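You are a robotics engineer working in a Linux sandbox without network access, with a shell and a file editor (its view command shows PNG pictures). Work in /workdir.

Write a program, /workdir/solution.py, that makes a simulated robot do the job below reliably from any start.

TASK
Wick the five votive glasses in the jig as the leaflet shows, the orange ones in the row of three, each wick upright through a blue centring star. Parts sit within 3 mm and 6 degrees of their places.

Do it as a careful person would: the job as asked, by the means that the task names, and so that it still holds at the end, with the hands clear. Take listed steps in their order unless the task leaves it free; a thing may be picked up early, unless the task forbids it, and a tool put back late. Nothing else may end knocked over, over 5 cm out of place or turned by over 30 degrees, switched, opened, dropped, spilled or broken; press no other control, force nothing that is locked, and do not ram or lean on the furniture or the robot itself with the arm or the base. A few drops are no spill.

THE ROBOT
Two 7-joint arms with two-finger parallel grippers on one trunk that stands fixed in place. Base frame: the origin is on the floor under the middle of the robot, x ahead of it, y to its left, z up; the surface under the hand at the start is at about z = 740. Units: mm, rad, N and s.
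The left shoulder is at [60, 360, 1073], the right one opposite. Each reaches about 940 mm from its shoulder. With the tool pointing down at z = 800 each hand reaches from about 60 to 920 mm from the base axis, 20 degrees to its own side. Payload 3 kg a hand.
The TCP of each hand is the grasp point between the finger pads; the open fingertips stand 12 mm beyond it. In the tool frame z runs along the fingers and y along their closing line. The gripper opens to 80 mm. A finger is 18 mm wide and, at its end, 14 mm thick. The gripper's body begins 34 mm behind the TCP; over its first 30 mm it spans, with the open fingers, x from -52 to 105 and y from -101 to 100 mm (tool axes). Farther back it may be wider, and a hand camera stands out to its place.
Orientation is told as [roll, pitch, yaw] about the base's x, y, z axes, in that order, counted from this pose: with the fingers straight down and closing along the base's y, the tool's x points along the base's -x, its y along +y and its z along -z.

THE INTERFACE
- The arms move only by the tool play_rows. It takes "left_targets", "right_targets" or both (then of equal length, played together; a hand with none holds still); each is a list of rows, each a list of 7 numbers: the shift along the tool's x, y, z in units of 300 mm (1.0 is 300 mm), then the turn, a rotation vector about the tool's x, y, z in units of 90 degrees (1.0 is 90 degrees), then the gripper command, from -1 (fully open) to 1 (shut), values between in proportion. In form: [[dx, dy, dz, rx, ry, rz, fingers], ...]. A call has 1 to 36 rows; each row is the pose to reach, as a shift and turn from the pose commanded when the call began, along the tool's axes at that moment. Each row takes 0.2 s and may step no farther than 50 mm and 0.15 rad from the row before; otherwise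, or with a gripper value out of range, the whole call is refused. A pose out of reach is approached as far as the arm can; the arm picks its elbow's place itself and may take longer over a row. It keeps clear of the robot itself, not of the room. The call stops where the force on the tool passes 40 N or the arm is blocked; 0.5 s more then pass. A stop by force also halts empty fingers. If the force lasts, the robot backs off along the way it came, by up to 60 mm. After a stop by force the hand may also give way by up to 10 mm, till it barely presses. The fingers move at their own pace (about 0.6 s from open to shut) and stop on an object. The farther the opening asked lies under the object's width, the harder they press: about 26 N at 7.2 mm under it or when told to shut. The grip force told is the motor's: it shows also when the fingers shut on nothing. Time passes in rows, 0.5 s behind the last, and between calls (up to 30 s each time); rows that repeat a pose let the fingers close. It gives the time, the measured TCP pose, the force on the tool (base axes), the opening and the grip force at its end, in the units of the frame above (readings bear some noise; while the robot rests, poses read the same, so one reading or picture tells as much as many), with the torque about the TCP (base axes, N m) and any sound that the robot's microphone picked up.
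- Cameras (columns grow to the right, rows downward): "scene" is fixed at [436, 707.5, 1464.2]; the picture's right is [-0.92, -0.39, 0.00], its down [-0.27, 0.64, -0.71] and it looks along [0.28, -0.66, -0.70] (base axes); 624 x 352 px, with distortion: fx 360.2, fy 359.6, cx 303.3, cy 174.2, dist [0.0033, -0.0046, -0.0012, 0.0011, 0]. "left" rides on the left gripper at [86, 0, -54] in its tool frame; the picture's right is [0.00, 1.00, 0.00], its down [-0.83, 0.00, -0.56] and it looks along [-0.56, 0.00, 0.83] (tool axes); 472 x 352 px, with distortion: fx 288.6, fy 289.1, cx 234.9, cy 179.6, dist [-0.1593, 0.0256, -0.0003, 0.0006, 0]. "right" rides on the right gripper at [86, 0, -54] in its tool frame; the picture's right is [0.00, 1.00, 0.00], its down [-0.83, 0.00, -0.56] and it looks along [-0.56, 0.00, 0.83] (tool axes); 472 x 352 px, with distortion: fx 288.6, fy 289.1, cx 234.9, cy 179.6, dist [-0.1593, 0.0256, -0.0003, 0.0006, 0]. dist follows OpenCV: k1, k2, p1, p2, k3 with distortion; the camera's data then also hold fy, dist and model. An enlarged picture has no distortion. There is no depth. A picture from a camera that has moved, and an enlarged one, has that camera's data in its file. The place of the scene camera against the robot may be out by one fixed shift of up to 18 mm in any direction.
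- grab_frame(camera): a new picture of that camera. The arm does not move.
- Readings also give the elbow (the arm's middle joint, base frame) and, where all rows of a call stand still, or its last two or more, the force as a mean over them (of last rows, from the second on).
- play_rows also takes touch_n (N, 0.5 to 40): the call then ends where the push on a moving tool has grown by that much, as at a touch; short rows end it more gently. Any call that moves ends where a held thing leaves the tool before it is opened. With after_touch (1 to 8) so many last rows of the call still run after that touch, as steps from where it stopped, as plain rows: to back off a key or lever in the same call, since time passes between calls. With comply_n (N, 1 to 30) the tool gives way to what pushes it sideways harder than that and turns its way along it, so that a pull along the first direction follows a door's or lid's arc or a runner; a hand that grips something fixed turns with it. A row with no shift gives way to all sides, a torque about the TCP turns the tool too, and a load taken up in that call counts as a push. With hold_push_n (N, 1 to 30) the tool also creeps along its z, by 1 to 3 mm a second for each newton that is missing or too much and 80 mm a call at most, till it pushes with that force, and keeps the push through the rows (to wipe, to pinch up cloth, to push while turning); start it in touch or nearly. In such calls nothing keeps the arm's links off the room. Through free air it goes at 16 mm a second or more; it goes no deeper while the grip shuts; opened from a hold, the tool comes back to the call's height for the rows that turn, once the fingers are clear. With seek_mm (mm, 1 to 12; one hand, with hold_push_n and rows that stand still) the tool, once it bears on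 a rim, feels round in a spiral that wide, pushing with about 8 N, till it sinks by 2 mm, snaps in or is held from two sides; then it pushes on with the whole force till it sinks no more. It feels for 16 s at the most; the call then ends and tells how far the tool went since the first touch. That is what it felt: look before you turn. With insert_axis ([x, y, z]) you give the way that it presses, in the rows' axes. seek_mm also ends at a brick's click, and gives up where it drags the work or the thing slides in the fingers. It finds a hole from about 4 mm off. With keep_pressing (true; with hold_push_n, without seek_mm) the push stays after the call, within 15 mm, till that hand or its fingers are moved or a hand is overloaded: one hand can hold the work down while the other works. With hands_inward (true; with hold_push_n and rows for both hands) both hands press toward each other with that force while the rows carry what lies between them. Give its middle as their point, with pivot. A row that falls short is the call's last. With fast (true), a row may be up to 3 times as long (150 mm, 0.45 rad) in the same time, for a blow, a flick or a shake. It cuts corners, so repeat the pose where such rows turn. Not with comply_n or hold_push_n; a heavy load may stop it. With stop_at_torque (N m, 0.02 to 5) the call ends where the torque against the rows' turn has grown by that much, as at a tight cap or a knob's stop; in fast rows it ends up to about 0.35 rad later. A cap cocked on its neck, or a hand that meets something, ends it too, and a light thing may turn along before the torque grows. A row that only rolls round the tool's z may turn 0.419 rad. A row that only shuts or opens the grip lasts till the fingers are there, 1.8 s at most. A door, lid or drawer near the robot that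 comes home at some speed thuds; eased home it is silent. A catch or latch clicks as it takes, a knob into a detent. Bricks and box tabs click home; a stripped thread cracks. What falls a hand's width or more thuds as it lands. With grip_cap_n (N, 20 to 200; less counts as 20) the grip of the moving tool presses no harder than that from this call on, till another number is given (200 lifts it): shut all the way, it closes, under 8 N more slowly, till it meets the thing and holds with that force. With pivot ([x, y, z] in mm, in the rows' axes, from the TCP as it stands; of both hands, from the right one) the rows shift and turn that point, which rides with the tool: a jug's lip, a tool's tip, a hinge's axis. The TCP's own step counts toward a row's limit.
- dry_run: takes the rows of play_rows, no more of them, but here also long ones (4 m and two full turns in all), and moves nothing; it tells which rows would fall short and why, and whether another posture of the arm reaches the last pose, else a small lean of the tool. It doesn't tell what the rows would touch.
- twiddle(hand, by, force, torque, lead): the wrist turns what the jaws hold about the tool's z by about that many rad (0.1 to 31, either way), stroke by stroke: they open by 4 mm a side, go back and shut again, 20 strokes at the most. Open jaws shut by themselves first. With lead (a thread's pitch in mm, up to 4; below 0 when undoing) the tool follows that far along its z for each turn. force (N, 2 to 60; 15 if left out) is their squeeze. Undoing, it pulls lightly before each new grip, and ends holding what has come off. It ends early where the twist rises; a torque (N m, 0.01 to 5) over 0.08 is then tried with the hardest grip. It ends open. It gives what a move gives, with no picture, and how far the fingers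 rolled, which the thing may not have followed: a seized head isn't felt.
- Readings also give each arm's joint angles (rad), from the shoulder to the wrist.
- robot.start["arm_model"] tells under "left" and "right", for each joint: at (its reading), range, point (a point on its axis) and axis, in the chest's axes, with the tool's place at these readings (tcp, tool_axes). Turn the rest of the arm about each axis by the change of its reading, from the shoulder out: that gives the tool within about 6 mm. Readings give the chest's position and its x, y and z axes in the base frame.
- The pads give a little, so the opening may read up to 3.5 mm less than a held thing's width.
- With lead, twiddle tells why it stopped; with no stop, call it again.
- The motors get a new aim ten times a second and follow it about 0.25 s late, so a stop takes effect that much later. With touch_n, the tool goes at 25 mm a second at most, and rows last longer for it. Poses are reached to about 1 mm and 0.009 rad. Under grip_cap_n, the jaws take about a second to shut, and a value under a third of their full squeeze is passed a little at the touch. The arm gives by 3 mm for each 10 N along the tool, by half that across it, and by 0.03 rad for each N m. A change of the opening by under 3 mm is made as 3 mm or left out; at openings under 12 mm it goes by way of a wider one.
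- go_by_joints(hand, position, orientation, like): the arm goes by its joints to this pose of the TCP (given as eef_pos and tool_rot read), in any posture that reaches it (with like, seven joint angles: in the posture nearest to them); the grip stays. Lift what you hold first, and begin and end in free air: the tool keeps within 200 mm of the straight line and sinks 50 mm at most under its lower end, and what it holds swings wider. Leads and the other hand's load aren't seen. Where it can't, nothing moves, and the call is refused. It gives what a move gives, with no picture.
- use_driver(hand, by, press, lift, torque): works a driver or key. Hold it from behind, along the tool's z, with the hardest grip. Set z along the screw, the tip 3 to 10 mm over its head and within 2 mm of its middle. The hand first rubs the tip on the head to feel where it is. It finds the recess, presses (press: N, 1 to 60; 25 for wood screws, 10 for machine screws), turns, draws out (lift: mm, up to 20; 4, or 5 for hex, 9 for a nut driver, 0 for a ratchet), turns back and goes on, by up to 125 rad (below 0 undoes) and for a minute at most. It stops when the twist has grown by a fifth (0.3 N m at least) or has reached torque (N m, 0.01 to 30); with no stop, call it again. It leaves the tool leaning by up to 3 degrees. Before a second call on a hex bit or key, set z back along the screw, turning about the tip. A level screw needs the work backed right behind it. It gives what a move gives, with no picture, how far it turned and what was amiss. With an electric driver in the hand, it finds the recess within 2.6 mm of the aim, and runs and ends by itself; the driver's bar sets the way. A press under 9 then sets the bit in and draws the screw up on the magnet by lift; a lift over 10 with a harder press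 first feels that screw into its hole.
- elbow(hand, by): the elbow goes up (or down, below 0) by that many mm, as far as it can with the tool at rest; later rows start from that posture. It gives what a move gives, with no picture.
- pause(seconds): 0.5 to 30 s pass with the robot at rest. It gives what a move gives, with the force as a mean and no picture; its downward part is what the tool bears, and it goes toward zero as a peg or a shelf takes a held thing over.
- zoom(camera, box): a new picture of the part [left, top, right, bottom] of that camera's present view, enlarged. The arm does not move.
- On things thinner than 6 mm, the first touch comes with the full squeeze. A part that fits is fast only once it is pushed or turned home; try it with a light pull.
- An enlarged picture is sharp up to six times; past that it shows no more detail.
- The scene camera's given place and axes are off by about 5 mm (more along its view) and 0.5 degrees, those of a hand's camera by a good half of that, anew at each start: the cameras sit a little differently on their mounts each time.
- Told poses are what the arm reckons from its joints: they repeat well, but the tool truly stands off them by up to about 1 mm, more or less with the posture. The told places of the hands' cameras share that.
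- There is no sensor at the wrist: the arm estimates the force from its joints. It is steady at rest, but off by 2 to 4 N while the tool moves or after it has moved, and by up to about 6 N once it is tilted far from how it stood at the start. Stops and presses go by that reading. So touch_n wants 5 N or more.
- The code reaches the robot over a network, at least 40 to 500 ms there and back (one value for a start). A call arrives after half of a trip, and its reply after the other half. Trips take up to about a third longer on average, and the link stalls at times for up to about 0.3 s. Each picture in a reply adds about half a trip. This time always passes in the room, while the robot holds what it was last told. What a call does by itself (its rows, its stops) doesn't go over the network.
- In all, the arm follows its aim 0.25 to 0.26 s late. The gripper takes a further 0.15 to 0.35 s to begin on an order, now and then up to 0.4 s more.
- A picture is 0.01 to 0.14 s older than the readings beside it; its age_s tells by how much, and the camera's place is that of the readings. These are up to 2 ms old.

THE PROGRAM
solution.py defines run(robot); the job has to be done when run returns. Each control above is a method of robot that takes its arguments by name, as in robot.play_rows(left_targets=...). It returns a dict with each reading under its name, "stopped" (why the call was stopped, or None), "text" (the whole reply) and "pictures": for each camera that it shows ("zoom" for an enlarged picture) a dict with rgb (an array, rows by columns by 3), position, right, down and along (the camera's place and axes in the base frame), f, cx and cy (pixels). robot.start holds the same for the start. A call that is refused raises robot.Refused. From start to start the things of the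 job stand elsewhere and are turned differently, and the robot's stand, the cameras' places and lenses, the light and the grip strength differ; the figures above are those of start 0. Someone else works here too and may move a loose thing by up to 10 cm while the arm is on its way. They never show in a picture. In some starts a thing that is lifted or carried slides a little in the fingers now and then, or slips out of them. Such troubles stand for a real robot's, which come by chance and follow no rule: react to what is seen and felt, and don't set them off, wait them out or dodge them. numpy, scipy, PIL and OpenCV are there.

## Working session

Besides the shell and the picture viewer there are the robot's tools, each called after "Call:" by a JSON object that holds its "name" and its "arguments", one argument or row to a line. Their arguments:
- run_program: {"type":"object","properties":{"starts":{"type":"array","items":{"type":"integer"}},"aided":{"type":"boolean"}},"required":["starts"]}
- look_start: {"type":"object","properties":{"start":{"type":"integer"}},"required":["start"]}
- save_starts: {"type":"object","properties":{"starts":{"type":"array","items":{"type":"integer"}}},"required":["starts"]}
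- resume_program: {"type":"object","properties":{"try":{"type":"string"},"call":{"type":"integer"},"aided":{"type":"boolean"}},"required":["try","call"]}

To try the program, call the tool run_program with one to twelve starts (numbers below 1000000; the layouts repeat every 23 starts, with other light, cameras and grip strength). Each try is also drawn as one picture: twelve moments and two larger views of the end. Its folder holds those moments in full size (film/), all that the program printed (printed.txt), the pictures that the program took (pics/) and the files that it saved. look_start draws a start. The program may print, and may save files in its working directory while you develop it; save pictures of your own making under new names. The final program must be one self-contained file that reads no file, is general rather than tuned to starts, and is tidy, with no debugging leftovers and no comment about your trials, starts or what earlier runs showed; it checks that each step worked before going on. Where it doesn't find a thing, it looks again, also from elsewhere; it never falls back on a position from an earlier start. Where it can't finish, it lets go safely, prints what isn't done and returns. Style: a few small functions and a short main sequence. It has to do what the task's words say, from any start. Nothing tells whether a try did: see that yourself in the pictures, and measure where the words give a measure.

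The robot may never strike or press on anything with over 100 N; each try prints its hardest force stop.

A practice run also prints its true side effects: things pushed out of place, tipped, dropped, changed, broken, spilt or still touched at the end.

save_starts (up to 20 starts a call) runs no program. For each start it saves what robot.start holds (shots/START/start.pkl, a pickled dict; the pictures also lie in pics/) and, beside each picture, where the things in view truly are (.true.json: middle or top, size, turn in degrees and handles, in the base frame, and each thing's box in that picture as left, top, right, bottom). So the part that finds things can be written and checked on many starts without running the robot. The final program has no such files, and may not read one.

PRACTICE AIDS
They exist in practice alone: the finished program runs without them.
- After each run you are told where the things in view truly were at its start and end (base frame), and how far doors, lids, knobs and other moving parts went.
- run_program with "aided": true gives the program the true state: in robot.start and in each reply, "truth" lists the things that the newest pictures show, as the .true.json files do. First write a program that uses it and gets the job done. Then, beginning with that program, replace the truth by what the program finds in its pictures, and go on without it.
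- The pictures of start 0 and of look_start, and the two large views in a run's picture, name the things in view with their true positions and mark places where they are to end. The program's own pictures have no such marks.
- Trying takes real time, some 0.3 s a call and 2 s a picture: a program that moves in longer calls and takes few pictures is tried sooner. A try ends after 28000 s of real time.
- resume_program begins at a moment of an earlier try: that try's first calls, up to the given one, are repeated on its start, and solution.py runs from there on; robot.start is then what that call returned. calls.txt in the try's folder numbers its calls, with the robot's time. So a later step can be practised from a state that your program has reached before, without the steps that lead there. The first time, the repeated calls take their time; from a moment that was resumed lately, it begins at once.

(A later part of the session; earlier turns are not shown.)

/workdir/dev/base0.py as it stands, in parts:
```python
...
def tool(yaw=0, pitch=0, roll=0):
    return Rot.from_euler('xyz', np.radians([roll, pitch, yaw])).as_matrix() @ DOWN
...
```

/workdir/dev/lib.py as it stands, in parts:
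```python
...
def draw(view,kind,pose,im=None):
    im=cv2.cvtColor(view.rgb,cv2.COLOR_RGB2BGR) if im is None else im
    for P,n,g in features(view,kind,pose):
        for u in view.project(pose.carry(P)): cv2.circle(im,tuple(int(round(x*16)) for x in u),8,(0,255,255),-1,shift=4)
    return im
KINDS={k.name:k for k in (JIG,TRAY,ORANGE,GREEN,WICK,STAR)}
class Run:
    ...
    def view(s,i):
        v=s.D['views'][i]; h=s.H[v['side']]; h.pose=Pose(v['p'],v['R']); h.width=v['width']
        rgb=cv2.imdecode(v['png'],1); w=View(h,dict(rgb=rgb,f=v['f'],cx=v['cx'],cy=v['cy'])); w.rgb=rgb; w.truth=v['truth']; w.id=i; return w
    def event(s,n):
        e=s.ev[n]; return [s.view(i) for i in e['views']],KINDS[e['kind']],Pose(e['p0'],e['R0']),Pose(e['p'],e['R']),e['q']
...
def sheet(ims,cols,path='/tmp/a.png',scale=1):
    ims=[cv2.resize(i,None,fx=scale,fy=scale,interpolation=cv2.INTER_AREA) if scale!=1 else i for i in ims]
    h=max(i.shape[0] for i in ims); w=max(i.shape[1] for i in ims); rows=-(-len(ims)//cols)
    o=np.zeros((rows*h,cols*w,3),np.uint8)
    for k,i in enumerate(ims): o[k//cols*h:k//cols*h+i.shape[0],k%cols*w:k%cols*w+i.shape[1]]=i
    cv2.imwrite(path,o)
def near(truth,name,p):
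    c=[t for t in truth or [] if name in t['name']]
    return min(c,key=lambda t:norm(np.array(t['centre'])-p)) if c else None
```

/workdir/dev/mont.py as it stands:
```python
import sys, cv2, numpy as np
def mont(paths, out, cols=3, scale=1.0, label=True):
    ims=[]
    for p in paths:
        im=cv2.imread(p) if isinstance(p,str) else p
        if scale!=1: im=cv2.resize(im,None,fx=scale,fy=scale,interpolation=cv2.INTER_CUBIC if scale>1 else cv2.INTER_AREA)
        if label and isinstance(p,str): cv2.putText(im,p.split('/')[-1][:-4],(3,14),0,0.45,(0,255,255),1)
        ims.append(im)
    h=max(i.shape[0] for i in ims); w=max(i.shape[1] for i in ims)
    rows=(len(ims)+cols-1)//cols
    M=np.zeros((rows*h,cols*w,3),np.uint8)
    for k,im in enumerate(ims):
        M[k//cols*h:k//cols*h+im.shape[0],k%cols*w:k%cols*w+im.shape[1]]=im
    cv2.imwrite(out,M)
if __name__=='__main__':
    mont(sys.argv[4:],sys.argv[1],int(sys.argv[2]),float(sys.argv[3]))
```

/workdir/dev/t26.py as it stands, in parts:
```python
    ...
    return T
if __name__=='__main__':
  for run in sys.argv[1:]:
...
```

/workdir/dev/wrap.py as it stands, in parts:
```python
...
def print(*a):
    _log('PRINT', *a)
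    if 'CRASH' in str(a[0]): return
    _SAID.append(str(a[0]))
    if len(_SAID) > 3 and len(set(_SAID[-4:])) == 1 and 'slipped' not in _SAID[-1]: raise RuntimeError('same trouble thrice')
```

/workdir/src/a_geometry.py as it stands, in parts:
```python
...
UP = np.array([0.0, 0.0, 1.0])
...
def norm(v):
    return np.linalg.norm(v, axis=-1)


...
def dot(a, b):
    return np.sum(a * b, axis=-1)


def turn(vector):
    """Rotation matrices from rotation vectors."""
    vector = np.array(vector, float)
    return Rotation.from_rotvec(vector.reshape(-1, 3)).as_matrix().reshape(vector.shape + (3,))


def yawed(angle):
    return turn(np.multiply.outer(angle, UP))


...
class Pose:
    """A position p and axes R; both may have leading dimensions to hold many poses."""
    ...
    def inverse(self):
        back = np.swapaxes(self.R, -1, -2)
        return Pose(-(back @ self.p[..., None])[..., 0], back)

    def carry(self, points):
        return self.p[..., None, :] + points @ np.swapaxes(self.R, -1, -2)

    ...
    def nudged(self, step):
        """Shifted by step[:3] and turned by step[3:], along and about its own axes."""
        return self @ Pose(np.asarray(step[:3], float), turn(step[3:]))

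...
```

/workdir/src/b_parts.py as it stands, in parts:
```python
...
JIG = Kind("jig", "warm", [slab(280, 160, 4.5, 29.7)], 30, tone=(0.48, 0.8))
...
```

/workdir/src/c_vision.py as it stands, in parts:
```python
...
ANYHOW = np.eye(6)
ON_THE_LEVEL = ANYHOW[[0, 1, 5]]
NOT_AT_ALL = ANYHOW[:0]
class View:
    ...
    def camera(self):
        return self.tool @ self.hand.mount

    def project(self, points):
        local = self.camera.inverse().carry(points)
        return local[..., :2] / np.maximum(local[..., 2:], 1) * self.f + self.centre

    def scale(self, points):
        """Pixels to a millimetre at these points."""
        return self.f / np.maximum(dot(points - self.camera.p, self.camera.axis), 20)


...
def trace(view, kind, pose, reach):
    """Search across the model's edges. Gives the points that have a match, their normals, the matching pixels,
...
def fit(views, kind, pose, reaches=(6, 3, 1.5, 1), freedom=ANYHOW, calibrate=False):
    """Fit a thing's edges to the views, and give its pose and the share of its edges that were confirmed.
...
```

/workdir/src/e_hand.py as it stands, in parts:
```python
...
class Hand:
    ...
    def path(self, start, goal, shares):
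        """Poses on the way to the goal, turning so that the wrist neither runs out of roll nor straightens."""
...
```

```bash
cd /workdir; grep -v "   \. " runs/036_start7004/log.txt | grep -i "green\|TROUBLE" | cut -c1-200 | head -60
```

```text
[52 76s]   recognise#15 green glass v [0, 1, 2, 3, 4, 9] [472.6 276.6 764.8] ax[-99.9   2.4  -2.4] yaw-1.4 d [27.6 -1.4 35.8] q0.67 err [-0.4  0.3 -0.9] tilt 91.4/90
[52 76s]   recognise#16 green glass v [0, 1, 2, 3, 4, 9] [760.9 365.3 754. ] ax[ -0.2   1.1 100. ] yaw99.6 d [ -2.1   0.3 -10. ] q0.55 err [ 1.8 -0.4 -0. ] tilt 0.6/0
[52 76s]   recognise#17 green glass v [0, 1, 2, 3, 4, 9] [758.4 364.2 811.6] ax[ 34.9  21.8 -91.1] yaw-148.1 d [-46.6 -15.8  82.6] q0.29 
[52 76s]   recognise#18 green glass v [0, 1, 4, 9] [446.1 277.2 764.6] ax[-100.     2.4   -1.8] yaw-1.4 d [ 40.1 -21.8  35.6] q0.26 
[66 120s]   recognise#33 green glass v [18, 19, 20] [472.4 276.7 765.6] ax[-100.     2.6   -0.1] yaw-1.5 d [-0.2  0.1  0.7] q0.94 err [-0.6  0.4  0.5] tilt 90.1/90
[66 120s] PICK right green glass 50/70 [472.4 276.7 765.6] ax[-100.     2.6   -0.1] yaw-1.5 tool [430.4 277.8 765.5] ax[ 76.7  -2.  -64.2] yaw-1.5 theta 40
[70 126s]   fit#34 green glass v [21] [471.7 277.5 765.6] ax[-100.     2.6   -0.1] yaw-1.5 d [-0.7  0.9  0. ] q0.99 
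[193 332s]   fit#57 green glass v [46, 47] [590.1 108.6 752.8] ax[  0.   0. 100.] yaw-90.2 d [ 0.8 -2.2 -3.7] q0.07 
[193 332s]   recognise#58 green glass v [46, 47] [576.  117.2 766. ] ax[49.  -6.9 86.9] yaw-8.0 d [-13.3   6.4   1.5] q0.15 
[202 345s]   recognise#59 green glass v [48, 49, 50] [461.1 179.8 741.1] ax[  0.7   2.  100. ] yaw70.2 d [ 1.1 -0.2  1.1] q0.47 err [1.3 0.4 1.1] tilt 1.2/0
[202 345s] !! TROUBLE in advance the green glass is not where it was seen
[202 345s] PRINT the green glass is not where it was seen
[229 378s]   recognise#68 green glass v [51, 52, 53, 54, 55, 60] [459.7 180.  739.6] ax[  1.9   0.5 100. ] yaw13.3 d [ -0.3  -2.  -10.4] q0.49 err [ 0.3  0.2 -0.4] tilt 1.1/0
[229 378s]   recognise#69 green glass v [51, 52, 53, 54, 55, 60] [760.9 365.5 753.1] ax[  0.2   0.6 100. ] yaw73.1 d [  0.9   0.5 -10.9] q0.55 err [ 2.  -0.3 -0.9] tilt 0.4/0
[229 378s]   recognise#70 green glass v [51, 52, 53, 54, 55, 60] [761.1 365.6 752.7] ax[ -0.1   0.4 100. ] yaw97.4 d [-40.9 -14.4  23.7] q0.54 err [ 2.1 -0.2 -1.3] tilt 0.2/0
[247 434s]   fit#93 green glass v [64, 65] [591.3 111.  759. ] ax[  0.   0. 100.] yaw-90.2 d [2.2 0.6 2.5] q0.07 
[247 434s]   recognise#94 green glass v [64, 65] [587.  118.2 759.6] ax[30.2  3.3 95.3] yaw6.2 d [-2.2  7.8 -4.9] q0.14 
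[258 449s]   recognise#95 green glass v [66, 67, 68] [461.6 179.  741.9] ax[-1.7  4.2 99.9] yaw112.6 d [ 1.9 -1.   2.2] q0.46 err [1.1 0.2 1.8] tilt 2.6/0
[258 449s] !! TROUBLE in advance the green glass is not where it was seen
[258 449s] PRINT the green glass is not where it was seen
[284 481s]   recognise#104 green glass v [69, 70, 71, 72, 73, 78] [459.7 180.1 740.4] ax[  2.3  -0.9 100. ] yaw-21.6 d [-0.3 -1.9 -9.6] q0.51 err [ 0.4 -0.2  0.4] tilt 1.4/0
[284 481s]   recognise#105 green glass v [69, 70, 71, 72, 73, 78] [760.  365.3 754.1] ax[  1.4  -0.1 100. ] yaw-5.3 d [ 0.   0.3 -9.9] q0.52 err [ 1.5 -0.7  0.1] tilt 0.8/0
[284 481s]   recognise#106 green glass v [69, 70, 71, 72, 73, 78] [761.1 365.7 753.7] ax[ -0.7  -0.7 100. ] yaw-134.9 d [-40.9 -14.3  24.7] q0.50 err [ 1.9 -0.5 -0.3] tilt 0.6/0
[291 516s]   fit#124 green glass v [79, 80] [589.3 111.  760.8] ax[  0.   0. 100.] yaw-90.2 d [0.9 0.2 4.3] q0.06 
[291 516s]   recognise#125 green glass v [79, 80] [606.5 122.1 819.3] ax[-23.2   6.4 -97.1] yaw-15.3 d [18.  11.2 54.8] q0.15 
[301 530s]   recognise#126 green glass v [81, 82, 83] [461.2 180.  741.5] ax[ -0.7   2.1 100. ] yaw108.3 d [ 1.5 -0.1  1.1] q0.51 err [1.  0.6 1.5] tilt 1.3/0
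[301 530s] PICK left green glass 50/70 [461.2 180.  741.5] ax[ -0.7   2.1 100. ] yaw108.3 tool [461.  180.9 783.5] ax[-14.8   5.7 -98.7] yaw153.1 theta 10
[304 535s]   fit#127 green glass v [84] [461.  180.5 741.5] ax[ -0.7   2.1 100. ] yaw108.3 d [-0.2  0.5  0. ] q0.98 
[318 560s]   fit#129 green glass v [85, 86] [588.2 112.6 756.3] ax[  0.   0. 100.] yaw-90.2 d [-0.2  1.8 -0.2] q0.57 
[324 567s]   fit#131 green glass v [87, 88] [587.3  19.1 760. ] ax[  0.   0. 100.] yaw-90.2 d [-0.9  2.3  3.5] q0.08 
[324 567s]   recognise#132 green glass v [87, 88] [581.4  22.6 762.3] ax[34.3 -8.  93.6] yaw-13.2 d [-6.7  5.7 -2.2] q0.14 
[335 584s]   recognise#133 green glass v [89, 90, 91] [760.6 365.5 755. ] ax[  0.7   1.2 100. ] yaw57.7 d [0.5 0.2 0.9] q0.55 err [ 1.8 -0.1  1. ] tilt 0.8/0
[335 584s] PICK left green glass 50/70 [760.6 365.5 755. ] ax[  0.7   1.2 100. ] yaw57.7 tool [760.9 366.  797. ] ax[ 15.9  -6.3 -98.5] yaw162.8 theta 10
[338 591s]   fit#134 green glass v [92] [760.4 366.  755. ] ax[  0.7   1.2 100. ] yaw57.7 d [-0.2  0.5  0. ] q0.88 
[353 616s]   fit#136 green glass v [93, 94] [590.   16.2 755.9] ax[  0.   0. 100.] yaw-90.2 d [ 1.8 -0.7 -0.6] q0.68 
[451 779s]   fit#165 green glass v [119, 120] [588.6 112.2 755.9] ax[  0.   0. 100.] yaw-90.0 d [ 0.6  0.5 -0.6] q0.97 
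[476 823s]   fit#171 green glass v [125, 126] [588.4 111.9 756. ] ax[  0.   0. 100.] yaw-90.0 d [ 0.5  0.2 -0.5] q0.89 
[481 830s]   fit#174 green glass v [127, 128] [588.4  18.2 755.9] ax[  0.   0. 100.] yaw-90.0 d [ 0.4  0.2 -0.6] q0.94 
[506 875s]   fit#180 green glass v [133, 134] [588.6  18.4 756.4] ax[  0.   0. 100.] yaw-90.0 d [ 0.6  0.7 -0.1] q0.86 
[604 1029s]   fit#216 green glass v [159, 160] [588.5 112.1 756.2] ax[  0.   0. 100.] yaw-90.0 d [ 0.6  0.3 -0.3] q0.93 
[631 1073s]   fit#223 green glass v [165, 166] [588.1 111.9 756.1] ax[  0.   0. 100.] yaw-90.0 d [ 0.2  0.1 -0.4] q0.80 
[636 1079s]   fit#227 green glass v [167, 168] [588.4  18.  756.2] ax[  0.   0. 100.] yaw-90.0 d [ 0.5  0.3 -0.3] q0.97 
[662 1122s]   fit#234 green glass v [173, 174] [588.7  18.5 756.4] ax[  0.   0. 100.] yaw-90.0 d [ 0.8  0.7 -0.1] q0.76 
[683 1150s]   fit#250 green glass v [181, 182] [588.4 112.1 755.6] ax[  0.   0. 100.] yaw-90.0 d [ 0.4  0.3 -0.9] q0.79 
[688 1156s]   fit#254 green glass v [183, 184] [588.3  18.2 756.2] ax[  0.   0. 100.] yaw-90.0 d [ 0.4  0.5 -0.3] q0.80 
```

```bash
cd /workdir; grep -v "   \. " runs/036_start7004/log.txt | grep -i "jig\|orange" | cut -c1-190 | head -36; cat > dev/t49.py <<'E'
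from lib import *
r=Run('036_start7004')
for s,h in r.H.items():
    d=h.told_mount.inverse()@h.mount; print(s,h.grey,d.p,np.degrees(Rotation.from_matrix(d.R).as_rotvec()),h.jig.p)
V,k,p0,p,q=r.event(59)
ims=[draw(v,k,p) for v in V]
V=[r.view(i) for i in (14,15,16)]
ims+=[draw(v,JIG,r.H['left'].jig) for v in V]
sheet(ims,3)
E
python3 dev/t49.py
```

```text
[36 46s]   fit#0 jig v [5, 6, 7, 8, 9, 10, 11, 12, 13] [624.5  61.7 740. ] ax[  0.   0. 100.] yaw90.0 d [-0.5 -3.3  0. ] q0.57 
[36 46s]   fit#1 jig v [5, 6, 7, 8, 9, 10, 11, 12, 13] [628.   64.9 740. ] ax[  0.   0. 100.] yaw90.0 d [3.5 3.1 0. ] q0.63 
[36 46s]   fit#2 jig v [5, 6, 7, 8, 9, 10, 11, 12, 13] [624.4  60.6 740. ] ax[  0.   0. 100.] yaw-89.9 d [-0.6 -4.4  0. ] q0.75 
[36 46s]   fit#3 jig v [5, 6, 7, 8, 9, 10, 11, 12, 13] [628.   64.7 740. ] ax[  0.   0. 100.] yaw-90.0 d [3.6 4.2 0. ] q0.94 
[52 76s]   fit#4 jig v [0, 1, 2, 3, 4, 14, 15, 16, 17] [627.  64. 740.] ax[  0.   0. 100.] yaw89.8 d [ 2. -1.  0.] q0.79 
[52 76s]   fit#5 jig v [0, 1, 2, 3, 4, 14, 15, 16, 17] [628.2  63.9 740. ] ax[  0.   0. 100.] yaw89.9 d [ 1.2 -0.2  0. ] q0.62 
[52 76s]   fit#6 jig v [0, 1, 2, 3, 4, 14, 15, 16, 17] [626.5  64.8 740. ] ax[  0.   0. 100.] yaw-90.2 d [ 1.5 -0.2  0. ] q0.93 
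[52 76s]   fit#7 jig v [0, 1, 2, 3, 4, 14, 15, 16, 17] [628.3  63.8 740. ] ax[  0.   0. 100.] yaw-90.2 d [ 1.8 -1.1  0. ] q0.87 
[52 76s]   recognise#10 orange glass v [0, 1, 2, 3, 4, 9] [680.7 331.7 753.7] ax[  0.3   1.  100. ] yaw75.1 d [ -1.3  -0.3 -10.3] q0.54 err [ 0.8 -1.  -0.3] tilt 0.6/0
[52 76s]   recognise#11 orange glass v [0, 1, 2, 3, 4] [702.2 481.6 746.9] ax[-0.2 43.7 89.9] yaw90.3 d [ -0.8 -18.4  -3.1] q0.51 err [ 2.2 -0.3 -3.1] tilt 25.9/23
[52 76s]   recognise#12 orange glass v [0, 1, 2, 3, 9] [766.2 278.7 754. ] ax[  1.5  -0.2 100. ] yaw-7.4 d [3.2 0.7 4. ] q0.54 err [ 0.7 -1.4  0. ] tilt 0.9/0
[52 76s]   recognise#13 orange glass v [0, 1, 2, 3, 4] [694.7 465.6 775.5] ax[26.1 96.4 -5.5] yaw-105.2 d [12.7  4.6 11.5] q0.38 
[52 76s]   recognise#14 orange glass v [0, 1, 2, 3, 4, 9] [767.5 279.6 753. ] ax[ -0.6  -2.  100. ] yaw-106.0 d [-28.5 -28.4  24. ] q0.48 err [ 1.3 -1.  -1. ] tilt 1.2/0
[93 166s]   fit#35 jig v [22, 23] [628.8  62.8 740. ] ax[  0.   0. 100.] yaw-90.2 d [ 0.5 -1.   0. ] q0.76 
[93 166s]   fit#36 orange glass v [22, 23] [663.3 159.8 758.2] ax[  0.   0. 100.] yaw-90.2 d [-1.8  3.2  1.7] q0.07 
[93 166s]   recognise#37 orange glass v [22, 23] [651.3 174.1 822.7] ax[ 32.7 -19.9 -92.4] yaw148.7 d [-13.8  17.5  58.2] q0.17 
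[101 177s]   recognise#38 orange glass v [24, 25, 26] [681.4 332.1 754.8] ax[-2.3  2.6 99.9] yaw131.7 d [0.7 0.3 1.2] q0.64 err [ 0.7 -0.1  0.8] tilt 2.0/0
[101 177s] PICK left orange glass 50/70 [681.4 332.1 754.8] ax[-2.3  2.6 99.9] yaw131.7 tool [680.4 333.2 796.8] ax[  2.3  -2.6 -99.9] yaw146.7 theta 0
[103 181s]   fit#39 orange glass v [27] [681.7 332.3 754.8] ax[-2.3  2.6 99.9] yaw131.7 d [0.3 0.3 0. ] q0.84 
[119 209s]   fit#40 jig v [28, 29] [629.   62.5 740. ] ax[  0.   0. 100.] yaw-90.2 d [ 0.7 -1.2  0. ] q0.68 
[119 209s]   fit#41 orange glass v [28, 29] [666.9 157.4 755.6] ax[  0.   0. 100.] yaw-90.2 d [ 2.3 -0.2 -0.9] q0.50 
[124 215s]   fit#42 jig v [30, 31] [629.  63. 740.] ax[  0.   0. 100.] yaw-90.2 d [ 0.7 -0.7  0. ] q0.83 
[124 215s]   fit#43 orange glass v [30, 31] [664.4  64.2 754.2] ax[  0.   0. 100.] yaw-90.2 d [-0.6  1.3 -2.3] q0.09 
[124 215s]   recognise#44 orange glass v [30, 31] [674.8  61.6 769.6] ax[-29.1  17.6  94. ] yaw148.8 d [ 9.8 -1.3  5.1] q0.13 
[133 231s]   recognise#45 orange glass v [32, 33, 34] [767.3 277.9 753.9] ax[  0.7   0.1 100. ] yaw4.3 d [ 1.1 -0.8 -0.1] q0.55 err [ 1.6 -2.1 -0.1] tilt 0.4/0
[133 231s] PICK left orange glass 50/70 [767.3 277.9 753.9] ax[  0.7   0.1 100. ] yaw4.3 tool [767.6 277.9 795.9] ax[  -0.7   -0.1 -100. ] yaw49.3 theta 0
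[135 233s]   fit#46 orange glass v [35] [767.3 276.  753.9] ax[  0.7   0.1 100. ] yaw4.3 d [-0.  -1.9  0. ] q0.80 
[151 262s]   fit#47 jig v [36, 37] [629.5  63.6 740. ] ax[  0.   0. 100.] yaw-90.2 d [ 1.2 -0.1  0. ] q0.71 
[151 262s]   fit#48 orange glass v [36, 37] [665.8  64.6 757.6] ax[  0.   0. 100.] yaw-90.2 d [0.3 1.1 1.1] q0.45 
[156 269s]   fit#49 jig v [38, 39] [629.3  63.9 740. ] ax[  0.   0. 100.] yaw-90.2 d [1.  0.2 0. ] q0.81 
[156 269s]   fit#50 orange glass v [38, 39] [666.4 -32.2 753.8] ax[  0.   0. 100.] yaw-90.2 d [ 1.4 -2.  -2.7] q0.13 
[156 269s]   recognise#51 orange glass v [38, 39] [660.8 -27.1 750.5] ax[ 32.3 -33.1  88.7] yaw-45.7 d [ -4.2   3.1 -14. ] q0.24 
[168 288s]   recognise#52 orange glass v [40, 41, 42] [701.1 483.7 750.1] ax[-0.5 39.  92.1] yaw90.8 d [-1.1  2.1  3.2] q0.58 err [0.9 0.4 0.7] tilt 22.9/23
[168 288s] PICK left orange glass 50/70 [701.1 483.7 750.1] ax[-0.5 39.  92.1] yaw90.8 tool [700.9 500.  788.7] ax[  0.3 -22.4 -97.5] yaw90.8 theta 10
[171 293s]   fit#53 orange glass v [43] [702.8 482.3 750.1] ax[-0.5 39.  92.1] yaw90.8 d [ 1.7 -1.4  0. ] q0.84 
[188 325s]   fit#54 jig v [44, 45] [629.8  62.9 740. ] ax[  0.   0. 100.] yaw-90.2 d [ 1.5 -0.8  0. ] q0.74 
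left [ 0.02  0.   -0.01] [ 0.52  3.86 -4.37] [ 0.21  0.04 -0.05] [628.31  63.75 740.  ]
right [-0.02  0.    0.03] [-0.22  2.87  0.94] [-0.23  0.39  0.23] [627.97  64.74 740.  ]
```

View /tmp/a.png

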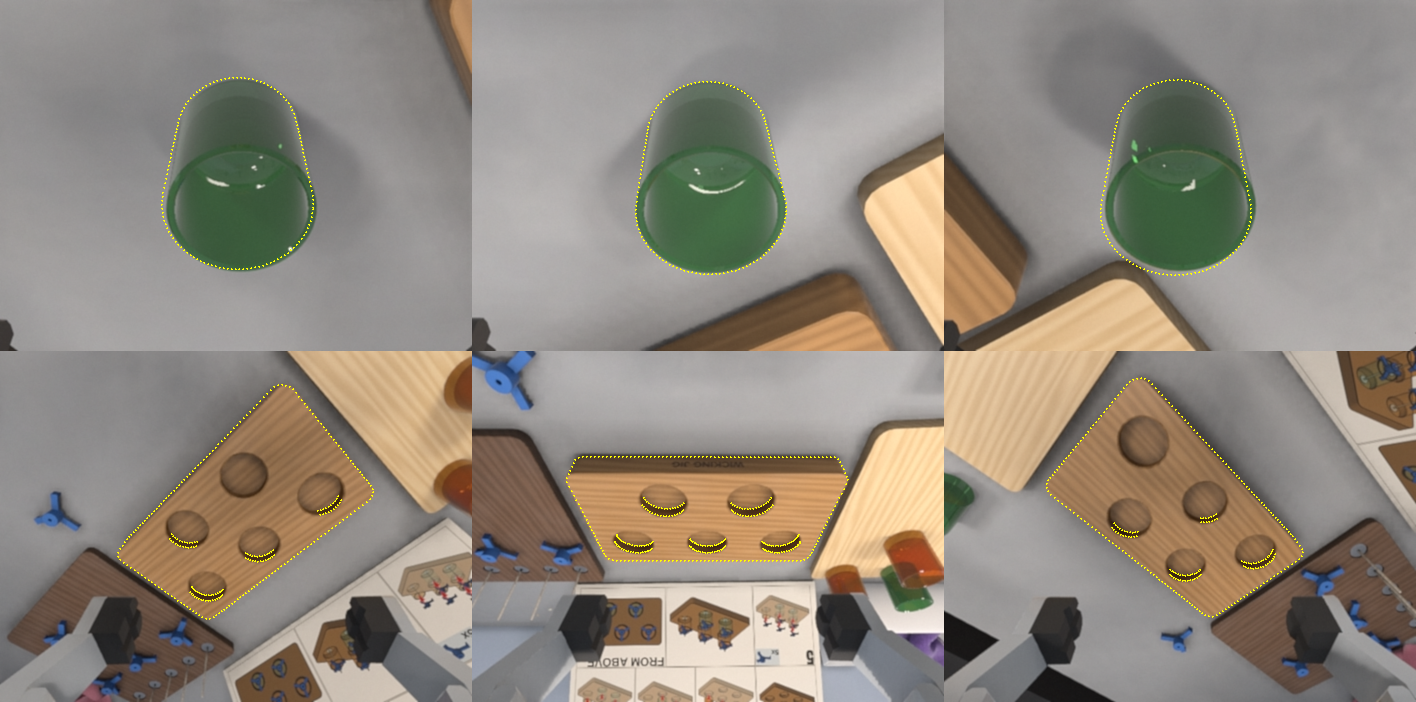

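```bash
cd /workdir; cat > dev/t50.py <<'E'
from lib import *
r=Run('036_start7004'); h=r.H['left']
def show(tag,pose,q):
    d=h.told_mount.inverse()@h.mount
    qs=[]
    for n in (38,45,52,59,95,133):
        V,k,p0,p,_=r.event(n); p,qq=fit(V,k,p,(3,2,1,1)); qs.append(qq)
    print(tag,d.p,np.degrees(Rotation.from_matrix(d.R).as_rotvec()),pose.p,round(np.degrees(np.arctan2(pose.R[1,0],pose.R[0,0])),2),round(q,3),np.array(qs))
V=[r.view(i) for i in (0,1,2,3,4,14,15,16,17)]
for v in V: print(v.id,v.tool.p,v.camera.p,v.camera.axis, fit([v],JIG,h.jig,(1.5,),NOT_AT_ALL)[1])
pose=h.jig; show('run',pose,0)
for i in range(4):
    pose,q=fit(V,JIG,pose,(3,2,1.5,1.5),ON_THE_LEVEL,calibrate=True); show('more',pose,q)
h.mount=h.told_mount; show('told',pose,0)
pose=Pose(np.array([628.,65,740]),yawed(-np.pi/2))
for i in range(3):
    pose,q=fit(V,JIG,pose,(8,5,3,2,1.5,1.5),NOT_AT_ALL,calibrate=True); show('true jig',pose,q)
E
python3 dev/t50.py
```

```text
0 [ 619.1   49.9 1120.3] [ 559.37   50.47 1206.29] [ 0.25 -0.   -0.97] 0.7982456140350878
1 [ 560.4  250.1 1120.8] [ 500.93  250.55 1206.96] [ 0.24 -0.   -0.97] 0.7909090909090909
2 [ 689.6  250.6 1099. ] [ 630.56  251.   1185.46] [ 0.24 -0.   -0.97] 0.7591240875912408
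3 [ 689.8  479.4 1099.9] [ 630.33  479.61 1186.06] [ 0.24  0.   -0.97] 0.9245283018867925
4 [ 559.7  500.5 1119.7] [ 500.06  500.53 1205.75] [ 0.24  0.   -0.97] 0.8267716535433071
14 [570.9 120.3 997. ] [ 514.91  176.04 1065.69] [ 0.34 -0.33 -0.88] 0.7857142857142857
15 [464.9  65.4 947.8] [365.48  66.01 980.6 ] [ 0.78 -0.   -0.63] 0.9281767955801105
16 [679.2 119.1 997.6] [ 735.28  174.56 1066.45] [-0.34 -0.33 -0.88] 0.9891304347826086
17 [569.5  10.6 996.9] [ 513.38  -44.82 1065.75] [ 0.33  0.34 -0.88] 0.8932384341637011
run [ 0.52  3.86 -4.37] [ 0.21  0.04 -0.05] [628.31  63.75 740.  ] -90.17 0 [0.63 0.55 0.61 0.51 0.48 0.55]
more [ 0.53  3.77 -4.37] [ 0.19  0.03 -0.04] [628.3   63.74 740.  ] -90.18 0.871 [0.64 0.55 0.56 0.52 0.47 0.57]
more [ 0.53  3.73 -4.39] [ 0.19  0.03 -0.04] [628.31  63.75 740.  ] -90.18 0.873 [0.64 0.55 0.6  0.52 0.46 0.55]
more [ 0.52  3.7  -4.4 ] [ 0.18  0.04 -0.05] [628.3   63.73 740.  ] -90.19 0.872 [0.62 0.57 0.62 0.5  0.46 0.57]
more [ 0.54  3.73 -4.37] [ 0.19  0.03 -0.04] [628.31  63.74 740.  ] -90.18 0.878 [0.64 0.55 0.57 0.54 0.46 0.59]
told [0. 0. 0.] [0. 0. 0.] [628.31  63.74 740.  ] -90.18 0 [0.78 0.76 0.69 0.77 0.69 0.82]
true jig [ 0.9   4.39 -3.83] [ 0.33  0.07 -0.06] [628.  65. 740.] -90.0 0.786 [0.55 0.53 0.52 0.43 0.43 0.49]
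true jig [ 0.84  4.47 -3.85] [ 0.35  0.07 -0.06] [628.  65. 740.] -90.0 0.791 [0.55 0.52 0.54 0.43 0.43 0.47]
true jig [ 0.84  4.42 -3.83] [ 0.34  0.07 -0.06] [628.  65. 740.] -90.0 0.781 [0.56 0.54 0.54 0.43 0.43 0.48]
```

```bash
cd /workdir; cat > dev/t51.py <<'E'
from lib import *
r=Run(sys.argv[1]); h=r.H[sys.argv[2]]
# per view: apparent displacement of the thing (camera axes, mm) against its true place, under told and fitted mounts
def one(v,k,p):
    R=v.camera.R
    fr=np.zeros((3,6)); fr[:,:3]=R.T
    q,qq=fit([v],k,p,(8,4,2,1,1),fr)
    return R.T@(q.p-p.p),qq
fitted=h.mount
jt=[t for t in r.view(0).truth if 'jig' in t['name']][0]
jig=Pose(np.r_[jt['centre'][:2],740.],yawed(np.radians(jt['yaw'])))
print(jt['centre'],jt['yaw'])
items=[(i,JIG,jig) for i in ((0,1,2,3,4,14,15,16,17) if sys.argv[2]=='left' else range(5,14))]
for n,e in enumerate(r.ev):
    if e['fn']=='recognise' and len(e['views'])==3 and 'glass' in e['kind'] and e['R'][2,2]>0.99 and r.D['views'][e['views'][0]]['side']==sys.argv[2]:
        t=near(r.view(e['views'][0]).truth,'glass',e['p']+30*UP)
        items+=[(i,KINDS[e['kind']],Pose(np.array(t['centre'])-30*UP,np.eye(3))) for i in e['views']]
for i,k,p in items[:27]:
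    v=r.view(i); h.mount=h.told_mount; a=one(v,k,p); h.mount=fitted; b=one(v,k,p)
    print(i,k.name[:5],v.tool.p.round(),'yaw',round(np.degrees(np.arctan2(-v.tool.R[1,0],-v.tool.R[0,0]))),'tilt',round(180-v.tool.tilt),'dist',round(norm(p.p-v.camera.p)),'told',a[0].round(1),round(a[1],2),'fitted',b[0].round(1),round(b[1],2))
E
python3 dev/t51.py 036_start7004 left
```

```text
[628.0, 65.0, 755.0] -90.0
0 jig [ 619.   50. 1120.] yaw 0 tilt 20 dist 472 told [-1.6 -1.8  1.8] 0.92 fitted [-0.8  0.4 -2.7] 0.9
1 jig [ 560.  250. 1121.] yaw 0 tilt 20 dist 518 told [-2.8 -1.   5.2] 0.65 fitted [-1.8  1.2  1. ] 0.72
2 jig [ 690.  251. 1099.] yaw 0 tilt 20 dist 483 told [-0.9 -1.1  2.2] 0.82 fitted [-0.1  1.4 -2.5] 0.81
3 jig [ 690.  479. 1100.] yaw 0 tilt 20 dist 609 told [-1.2 -2.2  3.9] 0.82 fitted [-0.3  0.5 -0.9] 0.83
4 jig [ 560.  500. 1120.] yaw 0 tilt 20 dist 650 told [-3.8 -2.4  6.4] 0.83 fitted [-3.2  0.   2.7] 0.82
14 jig [571. 120. 997.] yaw -45 tilt 6 dist 362 told [-0.6 -1.5  5.6] 0.69 fitted [0.2 1.  1.4] 0.75
15 jig [465.  65. 948.] yaw 0 tilt 17 dist 356 told [-2.8 -2.4  2.6] 0.83 fitted [-2.1  0.2 -1.4] 0.87
16 jig [679. 119. 998.] yaw -135 tilt 6 dist 361 told [ 0.4 -2.   5.1] 0.89 fitted [1.  0.5 0.8] 0.91
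17 jig [570.  11. 997.] yaw 45 tilt 6 dist 362 told [-1.9 -3.4  4.9] 0.8 fitted [-1.3 -0.9  0.8] 0.84
24 orang [695. 359. 917.] yaw -120 tilt 6 dist 256 told [ 1.7 -1.9  4.8] 0.99 fitted [2.3 1.1 0.2] 0.99
25 orang [642. 371. 909.] yaw -45 tilt 6 dist 252 told [-0.1 -1.7  5.6] 0.89 fitted [0.6 1.3 1.1] 0.89
26 orang [655. 317. 918.] yaw 30 tilt 6 dist 257 told [-0.4 -2.4  4.7] 0.87 fitted [0.3 0.6 0.1] 0.91
32 orang [752. 304. 918.] yaw -60 tilt 6 dist 256 told [-0.2 -1.   5.7] 0.96 fitted [0.5 2.  1.1] 0.97
33 orang [740. 262. 918.] yaw 30 tilt 6 dist 258 told [-0.8 -3.2  4.5] 0.88 fitted [-0.1 -0.1 -0.1] 0.89
34 orang [793. 294. 917.] yaw -150 tilt 6 dist 256 told [ 2.3 -2.3  3.9] 0.95 fitted [ 3.   0.7 -0.7] 0.95
48 green [474. 207. 904.] yaw -120 tilt 6 dist 258 told [ 1.3 -2.4  3.9] 0.96 fitted [ 2.   0.7 -0.7] 0.96
49 green [434. 195. 903.] yaw -30 tilt 6 dist 256 told [ 0.8 -1.8  4.3] 0.97 fitted [ 1.5  1.3 -0.3] 0.97
50 green [446. 154. 903.] yaw 60 tilt 5 dist 256 told [-0.1 -2.7  3.8] 0.94 fitted [ 0.5  0.4 -0.7] 0.97
66 green [481. 202. 903.] yaw -135 tilt 6 dist 256 told [ 1.8 -2.5  3.9] 0.98 fitted [ 2.4  0.5 -0.7] 0.97
67 green [439. 201. 903.] yaw -45 tilt 6 dist 256 told [ 0.7 -1.6  4.6] 0.95 fitted [ 1.4  1.4 -0. ] 0.94
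68 green [439. 159. 903.] yaw 45 tilt 6 dist 256 told [ 0.1 -2.4  3.9] 0.98 fitted [ 0.8  0.7 -0.6] 0.99
81 green [481. 202. 904.] yaw -135 tilt 6 dist 257 told [ 1.7 -2.8  3.3] 0.98 fitted [ 2.4  0.2 -1.3] 0.98
82 green [439. 201. 904.] yaw -45 tilt 6 dist 256 told [ 0.8 -1.9  4.3] 0.96 fitted [ 1.5  1.1 -0.4] 0.95
83 green [439. 158. 904.] yaw 45 tilt 6 dist 257 told [-0.  -2.4  3.9] 0.96 fitted [ 0.7  0.7 -0.7] 0.95
89 green [747. 392. 918.] yaw -60 tilt 6 dist 256 told [ 1.  -1.6  4.6] 0.91 fitted [ 1.7  1.4 -0. ] 0.93
90 green [706. 351. 909.] yaw 15 tilt 6 dist 254 told [-0.1 -1.8  4.2] 0.94 fitted [ 0.6  1.2 -0.4] 0.95
91 green [787. 381. 918.] yaw -150 tilt 6 dist 257 told [ 1.6 -2.9  3.9] 0.97 fitted [ 2.3  0.1 -0.7] 0.97
```

```bash
cd /workdir; cat > dev/t52.py <<'E'
from lib import *
import os
rows=[]
for d in sorted(glob.glob('/workdir/runs/03[1246]_*')):
    if not os.path.exists(d+'/data.pkl'): continue
    r=Run(os.path.basename(d)); line=os.path.basename(d)[4:].ljust(10)
    for side in ('left','right'):
        qs=[e['q'] for e in r.ev if e['fn']=='recognise' and len(e['views'])==3 and r.D['views'][e['views'][0]]['side']==side and (('glass' in e['kind']) if side=='left' else e['kind']=='star') and e['q']>0.3]
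        jq=[e['q'] for e in r.ev[:8] if e['kind']=='jig' and r.D['views'][e['views'][0]]['side']==side][1::2]
        line+=f" | {side[0]} jig {max(jq):.2f} close med {np.median(qs):.2f} min {min(qs):.2f}"
    print(line)
E
python3 dev/t52.py
```

```text
start100   | l jig 0.88 close med 0.94 min 0.90 | r jig 0.95 close med 0.87 min 0.79
start101   | l jig 0.92 close med 0.72 min 0.60 | r jig 0.91 close med 0.94 min 0.83
start102   | l jig 0.97 close med 0.79 min 0.71 | r jig 0.95 close med 0.89 min 0.69
start103   | l jig 0.92 close med 0.93 min 0.49 | r jig 0.82 close med 0.74 min 0.65
start104   | l jig 0.91 close med 0.89 min 0.75 | r jig 0.88 close med 0.93 min 0.83
start105   | l jig 0.95 close med 0.87 min 0.74 | r jig 0.93 close med 0.87 min 0.81
start106   | l jig 0.85 close med 0.94 min 0.89 | r jig 0.89 close med 0.92 min 0.88
start107   | l jig 0.88 close med 0.78 min 0.70 | r jig 0.91 close med 0.87 min 0.77
start108   | l jig 0.97 close med 0.84 min 0.68 | r jig 0.94 close med 0.89 min 0.77
start109   | l jig 0.92 close med 0.94 min 0.84 | r jig 0.96 close med 0.94 min 0.81
start110   | l jig 0.91 close med 0.93 min 0.54 | r jig 0.91 close med 0.93 min 0.90
start111   | l jig 0.88 close med 0.85 min 0.84 | r jig 0.91 close med 0.92 min 0.84
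start115   | l jig 0.90 close med 0.91 min 0.80 | r jig 0.94 close med 0.89 min 0.79
start116   | l jig 0.95 close med 0.92 min 0.91 | r jig 0.97 close med 0.74 min 0.71
start117   | l jig 0.94 close med 0.94 min 0.87 | r jig 0.93 close med 0.73 min 0.67
start118   | l jig 0.91 close med 0.88 min 0.83 | r jig 0.96 close med 0.97 min 0.84
start119   | l jig 0.87 close med 0.89 min 0.67 | r jig 0.95 close med 0.94 min 0.89
start120   | l jig 0.88 close med 0.77 min 0.54 | r jig 0.94 close med 0.76 min 0.72
start121   | l jig 0.96 close med 0.94 min 0.75 | r jig 0.95 close med 0.97 min 0.91
start122   | l jig 0.85 close med 0.88 min 0.83 | r jig 0.94 close med 0.93 min 0.84
start4001  | l jig 0.84 close med 0.78 min 0.70 | r jig 0.94 close med 0.71 min 0.64
start4004  | l jig 0.96 close med 0.97 min 0.90 | r jig 0.94 close med 0.81 min 0.75
start4007  | l jig 0.88 close med 0.94 min 0.61 | r jig 0.93 close med 0.86 min 0.41
start4010  | l jig 0.86 close med 0.91 min 0.87 | r jig 0.94 close med 0.97 min 0.92
start5001  | l jig 0.96 close med 0.86 min 0.85 | r jig 0.96 close med 0.95 min 0.90
start5002  | l jig 0.90 close med 0.94 min 0.77 | r jig 0.92 close med 0.96 min 0.96
start5003  | l jig 0.87 close med 0.77 min 0.73 | r jig 0.93 close med 0.78 min 0.76
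start5004  | l jig 0.95 close med 0.81 min 0.62 | r jig 0.94 close med 0.88 min 0.78
start5005  | l jig 0.85 close med 0.83 min 0.74 | r jig 0.91 close med 0.92 min 0.85
start5006  | l jig 0.87 close med 0.83 min 0.77 | r jig 0.92 close med 0.92 min 0.90
start5007  | l jig 0.93 close med 0.92 min 0.89 | r jig 0.94 close med 0.94 min 0.81
start5008  | l jig 0.91 close med 0.87 min 0.75 | r jig 0.96 close med 0.90 min 0.84
start5009  | l jig 0.89 close med 0.86 min 0.53 | r jig 0.90 close med 0.95 min 0.92
start5010  | l jig 0.87 close med 0.93 min 0.55 | r jig 0.91 close med 0.75 min 0.67
start5013  | l jig 0.88 close med 0.86 min 0.67 | r jig 0.91 close med 0.80 min 0.74
start5014  | l jig 0.92 close med 0.92 min 0.87 | r jig 0.96 close med 0.96 min 0.93
start7004  | l jig 0.87 close med 0.55 min 0.46 | r jig 0.94 close med 0.96 min 0.95
```

```bash
cd /workdir; cat > dev/t53.py <<'E'
from lib import *
import os
def fitm(views,kind,pose,dofs,reaches=(3,1.5,1,1)):
    hand=views[0].hand; middle=UP*kind.height/2; lever=np.repeat([1,1/max(kind.height,kind.radius)],3); m0=hand.mount; tot=np.zeros(len(dofs))
    for reach in reaches:
        traces=[trace(v,kind,pose,reach) for v in views]; scales=[v.scale(pose.p) for v in views]; mount=hand.mount
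        def moved(x):
            step=x[:6]*lever; R=turn(step[3:])@pose.R; hand.mount=mount.nudged(x[6:]@ANYHOW[dofs]*lever)
            return Pose(pose.p+(pose.R-R)@middle+step[:3],R)
        def misses(x):
            t=moved(x); return np.concatenate([dot(v.project(t.carry(P))-u,n)/s for v,s,(P,n,u,_) in zip(views,scales,traces)]+[0.1*x])
        res=optimize.least_squares(misses,np.zeros(6+len(dofs)),loss='cauchy',f_scale=reach/3,ftol=1e-3,max_nfev=12); pose=moved(res.x); tot+=res.x[6:]
    hand.mount=m0
    return pose,np.sum(np.abs(res.fun[:-len(res.x)])<0.6)/sum(t[3] for t in traces),tot
if __name__=='__main__':
  for d in sorted(glob.glob('/workdir/runs/03[1246]_*'))[int(sys.argv[1])::2]:
    if not os.path.exists(d+'/data.pkl'): continue
    r=Run(os.path.basename(d)); line=os.path.basename(d)[9:].ljust(5)
    for side,name in (('left','glass'),('right','wick'),('right','star')):
        ns=[n for n,e in enumerate(r.ev) if e['fn']=='recognise' and len(e['views'])==3 and r.D['views'][e['views'][0]]['side']==side and name in e['kind'] and e['q']>0.45 and r.D['views'][e['views'][0]]['f']>450][:5]
        o=[]
        for n in ns:
            V,k,p0,p,q=r.event(n); p2,q2,c=fitm(V,k,p,[0]); o.append((q,q2,c[0],norm(p2.p-p.p)))
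        if o:
            o=np.array(o); line+=f" | {name[0]} q {np.median(o[:,0]):.2f}>{np.median(o[:,1]):.2f} c {o[:,2].mean():+.2f}±{o[:,2].std():.2f} d {o[:,3].mean():.1f}"
    print(line,flush=True)
E
export OMP_NUM_THREADS=1; (python3 dev/t53.py 0 > /tmp/o0 & python3 dev/t53.py 1 > /tmp/o1; wait); cat /tmp/o0 /tmp/o1
```

```text
100   | g q 0.94>0.97 c -0.29±0.05 d 0.1 | w q 0.74>0.87 c -0.42±0.06 d 0.6 | s q 0.87>0.97 c -0.50±0.10 d 0.3
102   | g q 0.79>0.97 c -0.56±0.13 d 0.3 | w q 0.80>0.85 c +0.30±0.10 d 0.3 | s q 0.95>0.97 c +0.27±0.12 d 0.2
104   | g q 0.89>0.93 c -0.34±0.15 d 0.2 | w q 0.81>0.87 c -0.14±0.18 d 0.3 | s q 0.90>0.97 c +0.06±0.27 d 0.2
106   | g q 0.94>0.96 c -0.26±0.09 d 0.2 | w q 0.81>0.79 c +0.15±0.15 d 0.3 | s q 0.92>0.91 c -0.08±0.06 d 0.0
108   | g q 0.84>0.96 c -0.52±0.10 d 0.2 | w q 0.74>0.77 c -0.36±0.09 d 0.5 | s q 0.95>0.98 c -0.22±0.09 d 0.1
110   | g q 0.93>0.94 c -0.31±0.09 d 0.2 | w q 0.81>0.81 c -0.08±0.07 d 0.1 | s q 0.93>0.97 c -0.35±0.08 d 0.2
115   | g q 0.92>0.94 c +0.26±0.07 d 0.2 | w q 0.67>0.78 c -0.47±0.11 d 0.5 | s q 0.89>0.97 c -0.45±0.08 d 0.3
117   | g q 0.95>0.97 c -0.25±0.04 d 0.2 | w q 0.68>0.88 c -0.77±0.12 d 1.0 | s q 0.73>0.96 c -0.62±0.14 d 0.5
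119   | g q 0.89>0.95 c -0.45±0.12 d 0.4 | w q 0.74>0.75 c -0.20±0.16 d 0.3 | s q 0.96>0.97 c -0.22±0.08 d 0.1
121   | g q 0.95>0.96 c -0.26±0.14 d 0.2 | w q 0.88>0.88 c +0.02±0.11 d 0.1 | s q 0.97>0.97 c -0.06±0.09 d 0.1
4001  | g q 0.79>0.97 c -0.70±0.08 d 0.5 | w q 0.73>0.79 c -0.57±0.20 d 0.7 | s q 0.71>0.97 c -0.82±0.30 d 0.5
4007  | g q 0.95>0.96 c -0.06±0.11 d 0.1 | w q 0.82>0.90 c -0.19±0.02 d 0.2 | s q 0.96>0.98 c -0.30±0.06 d 0.2
5001  | g q 0.86>0.97 c -0.20±0.22 d 0.2 | w q 0.77>0.81 c +0.28±0.11 d 0.4 | s q 0.95>0.97 c +0.31±0.09 d 0.2
5003  | g q 0.77>0.93 c -0.60±0.09 d 0.4 | w q 0.69>0.94 c -0.57±0.17 d 0.7 | s q 0.78>0.97 c -0.61±0.09 d 0.4
5005  | g q 0.83>0.95 c -0.55±0.11 d 0.4 | w q 0.82>0.87 c -0.35±0.15 d 0.4 | s q 0.92>0.98 c -0.38±0.06 d 0.2
5007  | g q 0.92>0.94 c -0.26±0.14 d 0.1 | w q 0.73>0.74 c -0.29±0.13 d 0.3 | s q 0.94>0.98 c -0.38±0.06 d 0.3
5009  | g q 0.86>0.93 c -0.46±0.09 d 0.3 | w q 0.73>0.74 c -0.43±0.39 d 0.5 | s q 0.95>0.98 c -0.29±0.07 d 0.2
5013  | g q 0.87>0.98 c -0.55±0.13 d 0.4 | w q 0.73>0.85 c +0.53±0.17 d 0.5 | s q 0.80>0.97 c +0.56±0.05 d 0.3
7004  | g q 0.55>0.95 c -1.46±0.15 d 1.0 | w q 0.77>0.92 c +0.29±0.15 d 0.4 | s q 0.96>0.97 c +0.25±0.04 d 0.2
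101   | g q 0.72>0.96 c -0.69±0.15 d 0.3 | w q 0.75>0.87 c -0.45±0.31 d 0.6 | s q 0.94>0.97 c -0.41±0.18 d 0.2
103   | g q 0.94>0.95 c -0.17±0.15 d 0.1 | w q 0.72>0.87 c +1.02±0.61 d 1.3 | s q 0.74>0.96 c +0.77±0.13 d 0.7
105   | g q 0.87>0.95 c -0.38±0.16 d 0.2 | w q 0.76>0.90 c -0.46±0.10 d 0.6 | s q 0.91>0.94 c -0.39±0.15 d 0.2
107   | g q 0.76>0.95 c -0.59±0.16 d 0.4 | w q 0.85>0.90 c -0.22±0.15 d 0.5 | s q 0.87>0.95 c -0.35±0.12 d 0.2
109   | g q 0.94>0.94 c +0.02±0.11 d 0.1 | w q 0.79>0.93 c -0.38±0.12 d 0.7 | s q 0.94>0.97 c -0.36±0.14 d 0.3
111   | g q 0.85>0.94 c -0.48±0.05 d 0.3 | w q 0.68>0.76 c +0.62±0.08 d 0.6 | s q 0.92>0.98 c +0.39±0.08 d 0.2
116   | g q 0.93>0.92 c +0.02±0.13 d 0.0 | w q 0.67>0.89 c -0.66±0.13 d 0.8 | s q 0.74>0.98 c -0.75±0.15 d 0.5
118   | g q 0.89>0.93 c -0.30±0.13 d 0.2 | w q 0.92>0.91 c -0.08±0.08 d 0.1 | s q 0.97>0.97 c -0.25±0.12 d 0.1
120   | g q 0.82>0.91 c -0.61±0.14 d 0.3 | w q 0.65>0.82 c -0.84±0.07 d 0.9 | s q 0.76>0.97 c -0.72±0.08 d 0.4
122   | g q 0.88>0.88 c +0.06±0.16 d 0.2 | w q 0.75>0.75 c -0.14±0.11 d 0.2 | s q 0.91>0.95 c -0.28±0.05 d 0.1
4004  | g q 0.97>0.98 c -0.15±0.05 d 0.1 | w q 0.91>0.88 c -0.26±0.14 d 0.6 | s q 0.89>0.94 c -0.37±0.12 d 0.3
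4010  | g q 0.89>0.97 c +0.42±0.11 d 0.2 | w q 0.88>0.91 c -0.24±0.18 d 0.3 | s q 0.97>0.96 c -0.10±0.08 d 0.1
5002  | g q 0.95>0.97 c -0.20±0.10 d 0.1 | w q 0.74>0.78 c +0.08±0.38 d 0.4 | s q 0.96>0.96 c +0.08±0.10 d 0.1
5004  | g q 0.81>0.90 c -0.48±0.17 d 0.3 | w q 0.91>0.92 c -0.25±0.10 d 0.4 | s q 0.88>0.97 c -0.52±0.09 d 0.3
5006  | g q 0.89>0.93 c -0.40±0.16 d 0.3 | w q 0.85>0.89 c -0.32±0.23 d 0.4 | s q 0.92>0.96 c -0.33±0.08 d 0.2
5008  | g q 0.89>0.97 c -0.40±0.10 d 0.1 | w q 0.81>0.84 c +0.14±0.30 d 0.3 | s q 0.90>0.96 c +0.32±0.17 d 0.2
5010  | g q 0.93>0.93 c +0.07±0.19 d 0.2 | w q 0.68>0.74 c -0.55±0.13 d 0.6 | s q 0.75>0.96 c -0.61±0.09 d 0.4
5014  | g q 0.93>0.93 c +0.10±0.12 d 0.2 | w q 0.90>0.89 c -0.09±0.26 d 0.2 | s q 0.96>0.96 c -0.05±0.08 d 0.0
```

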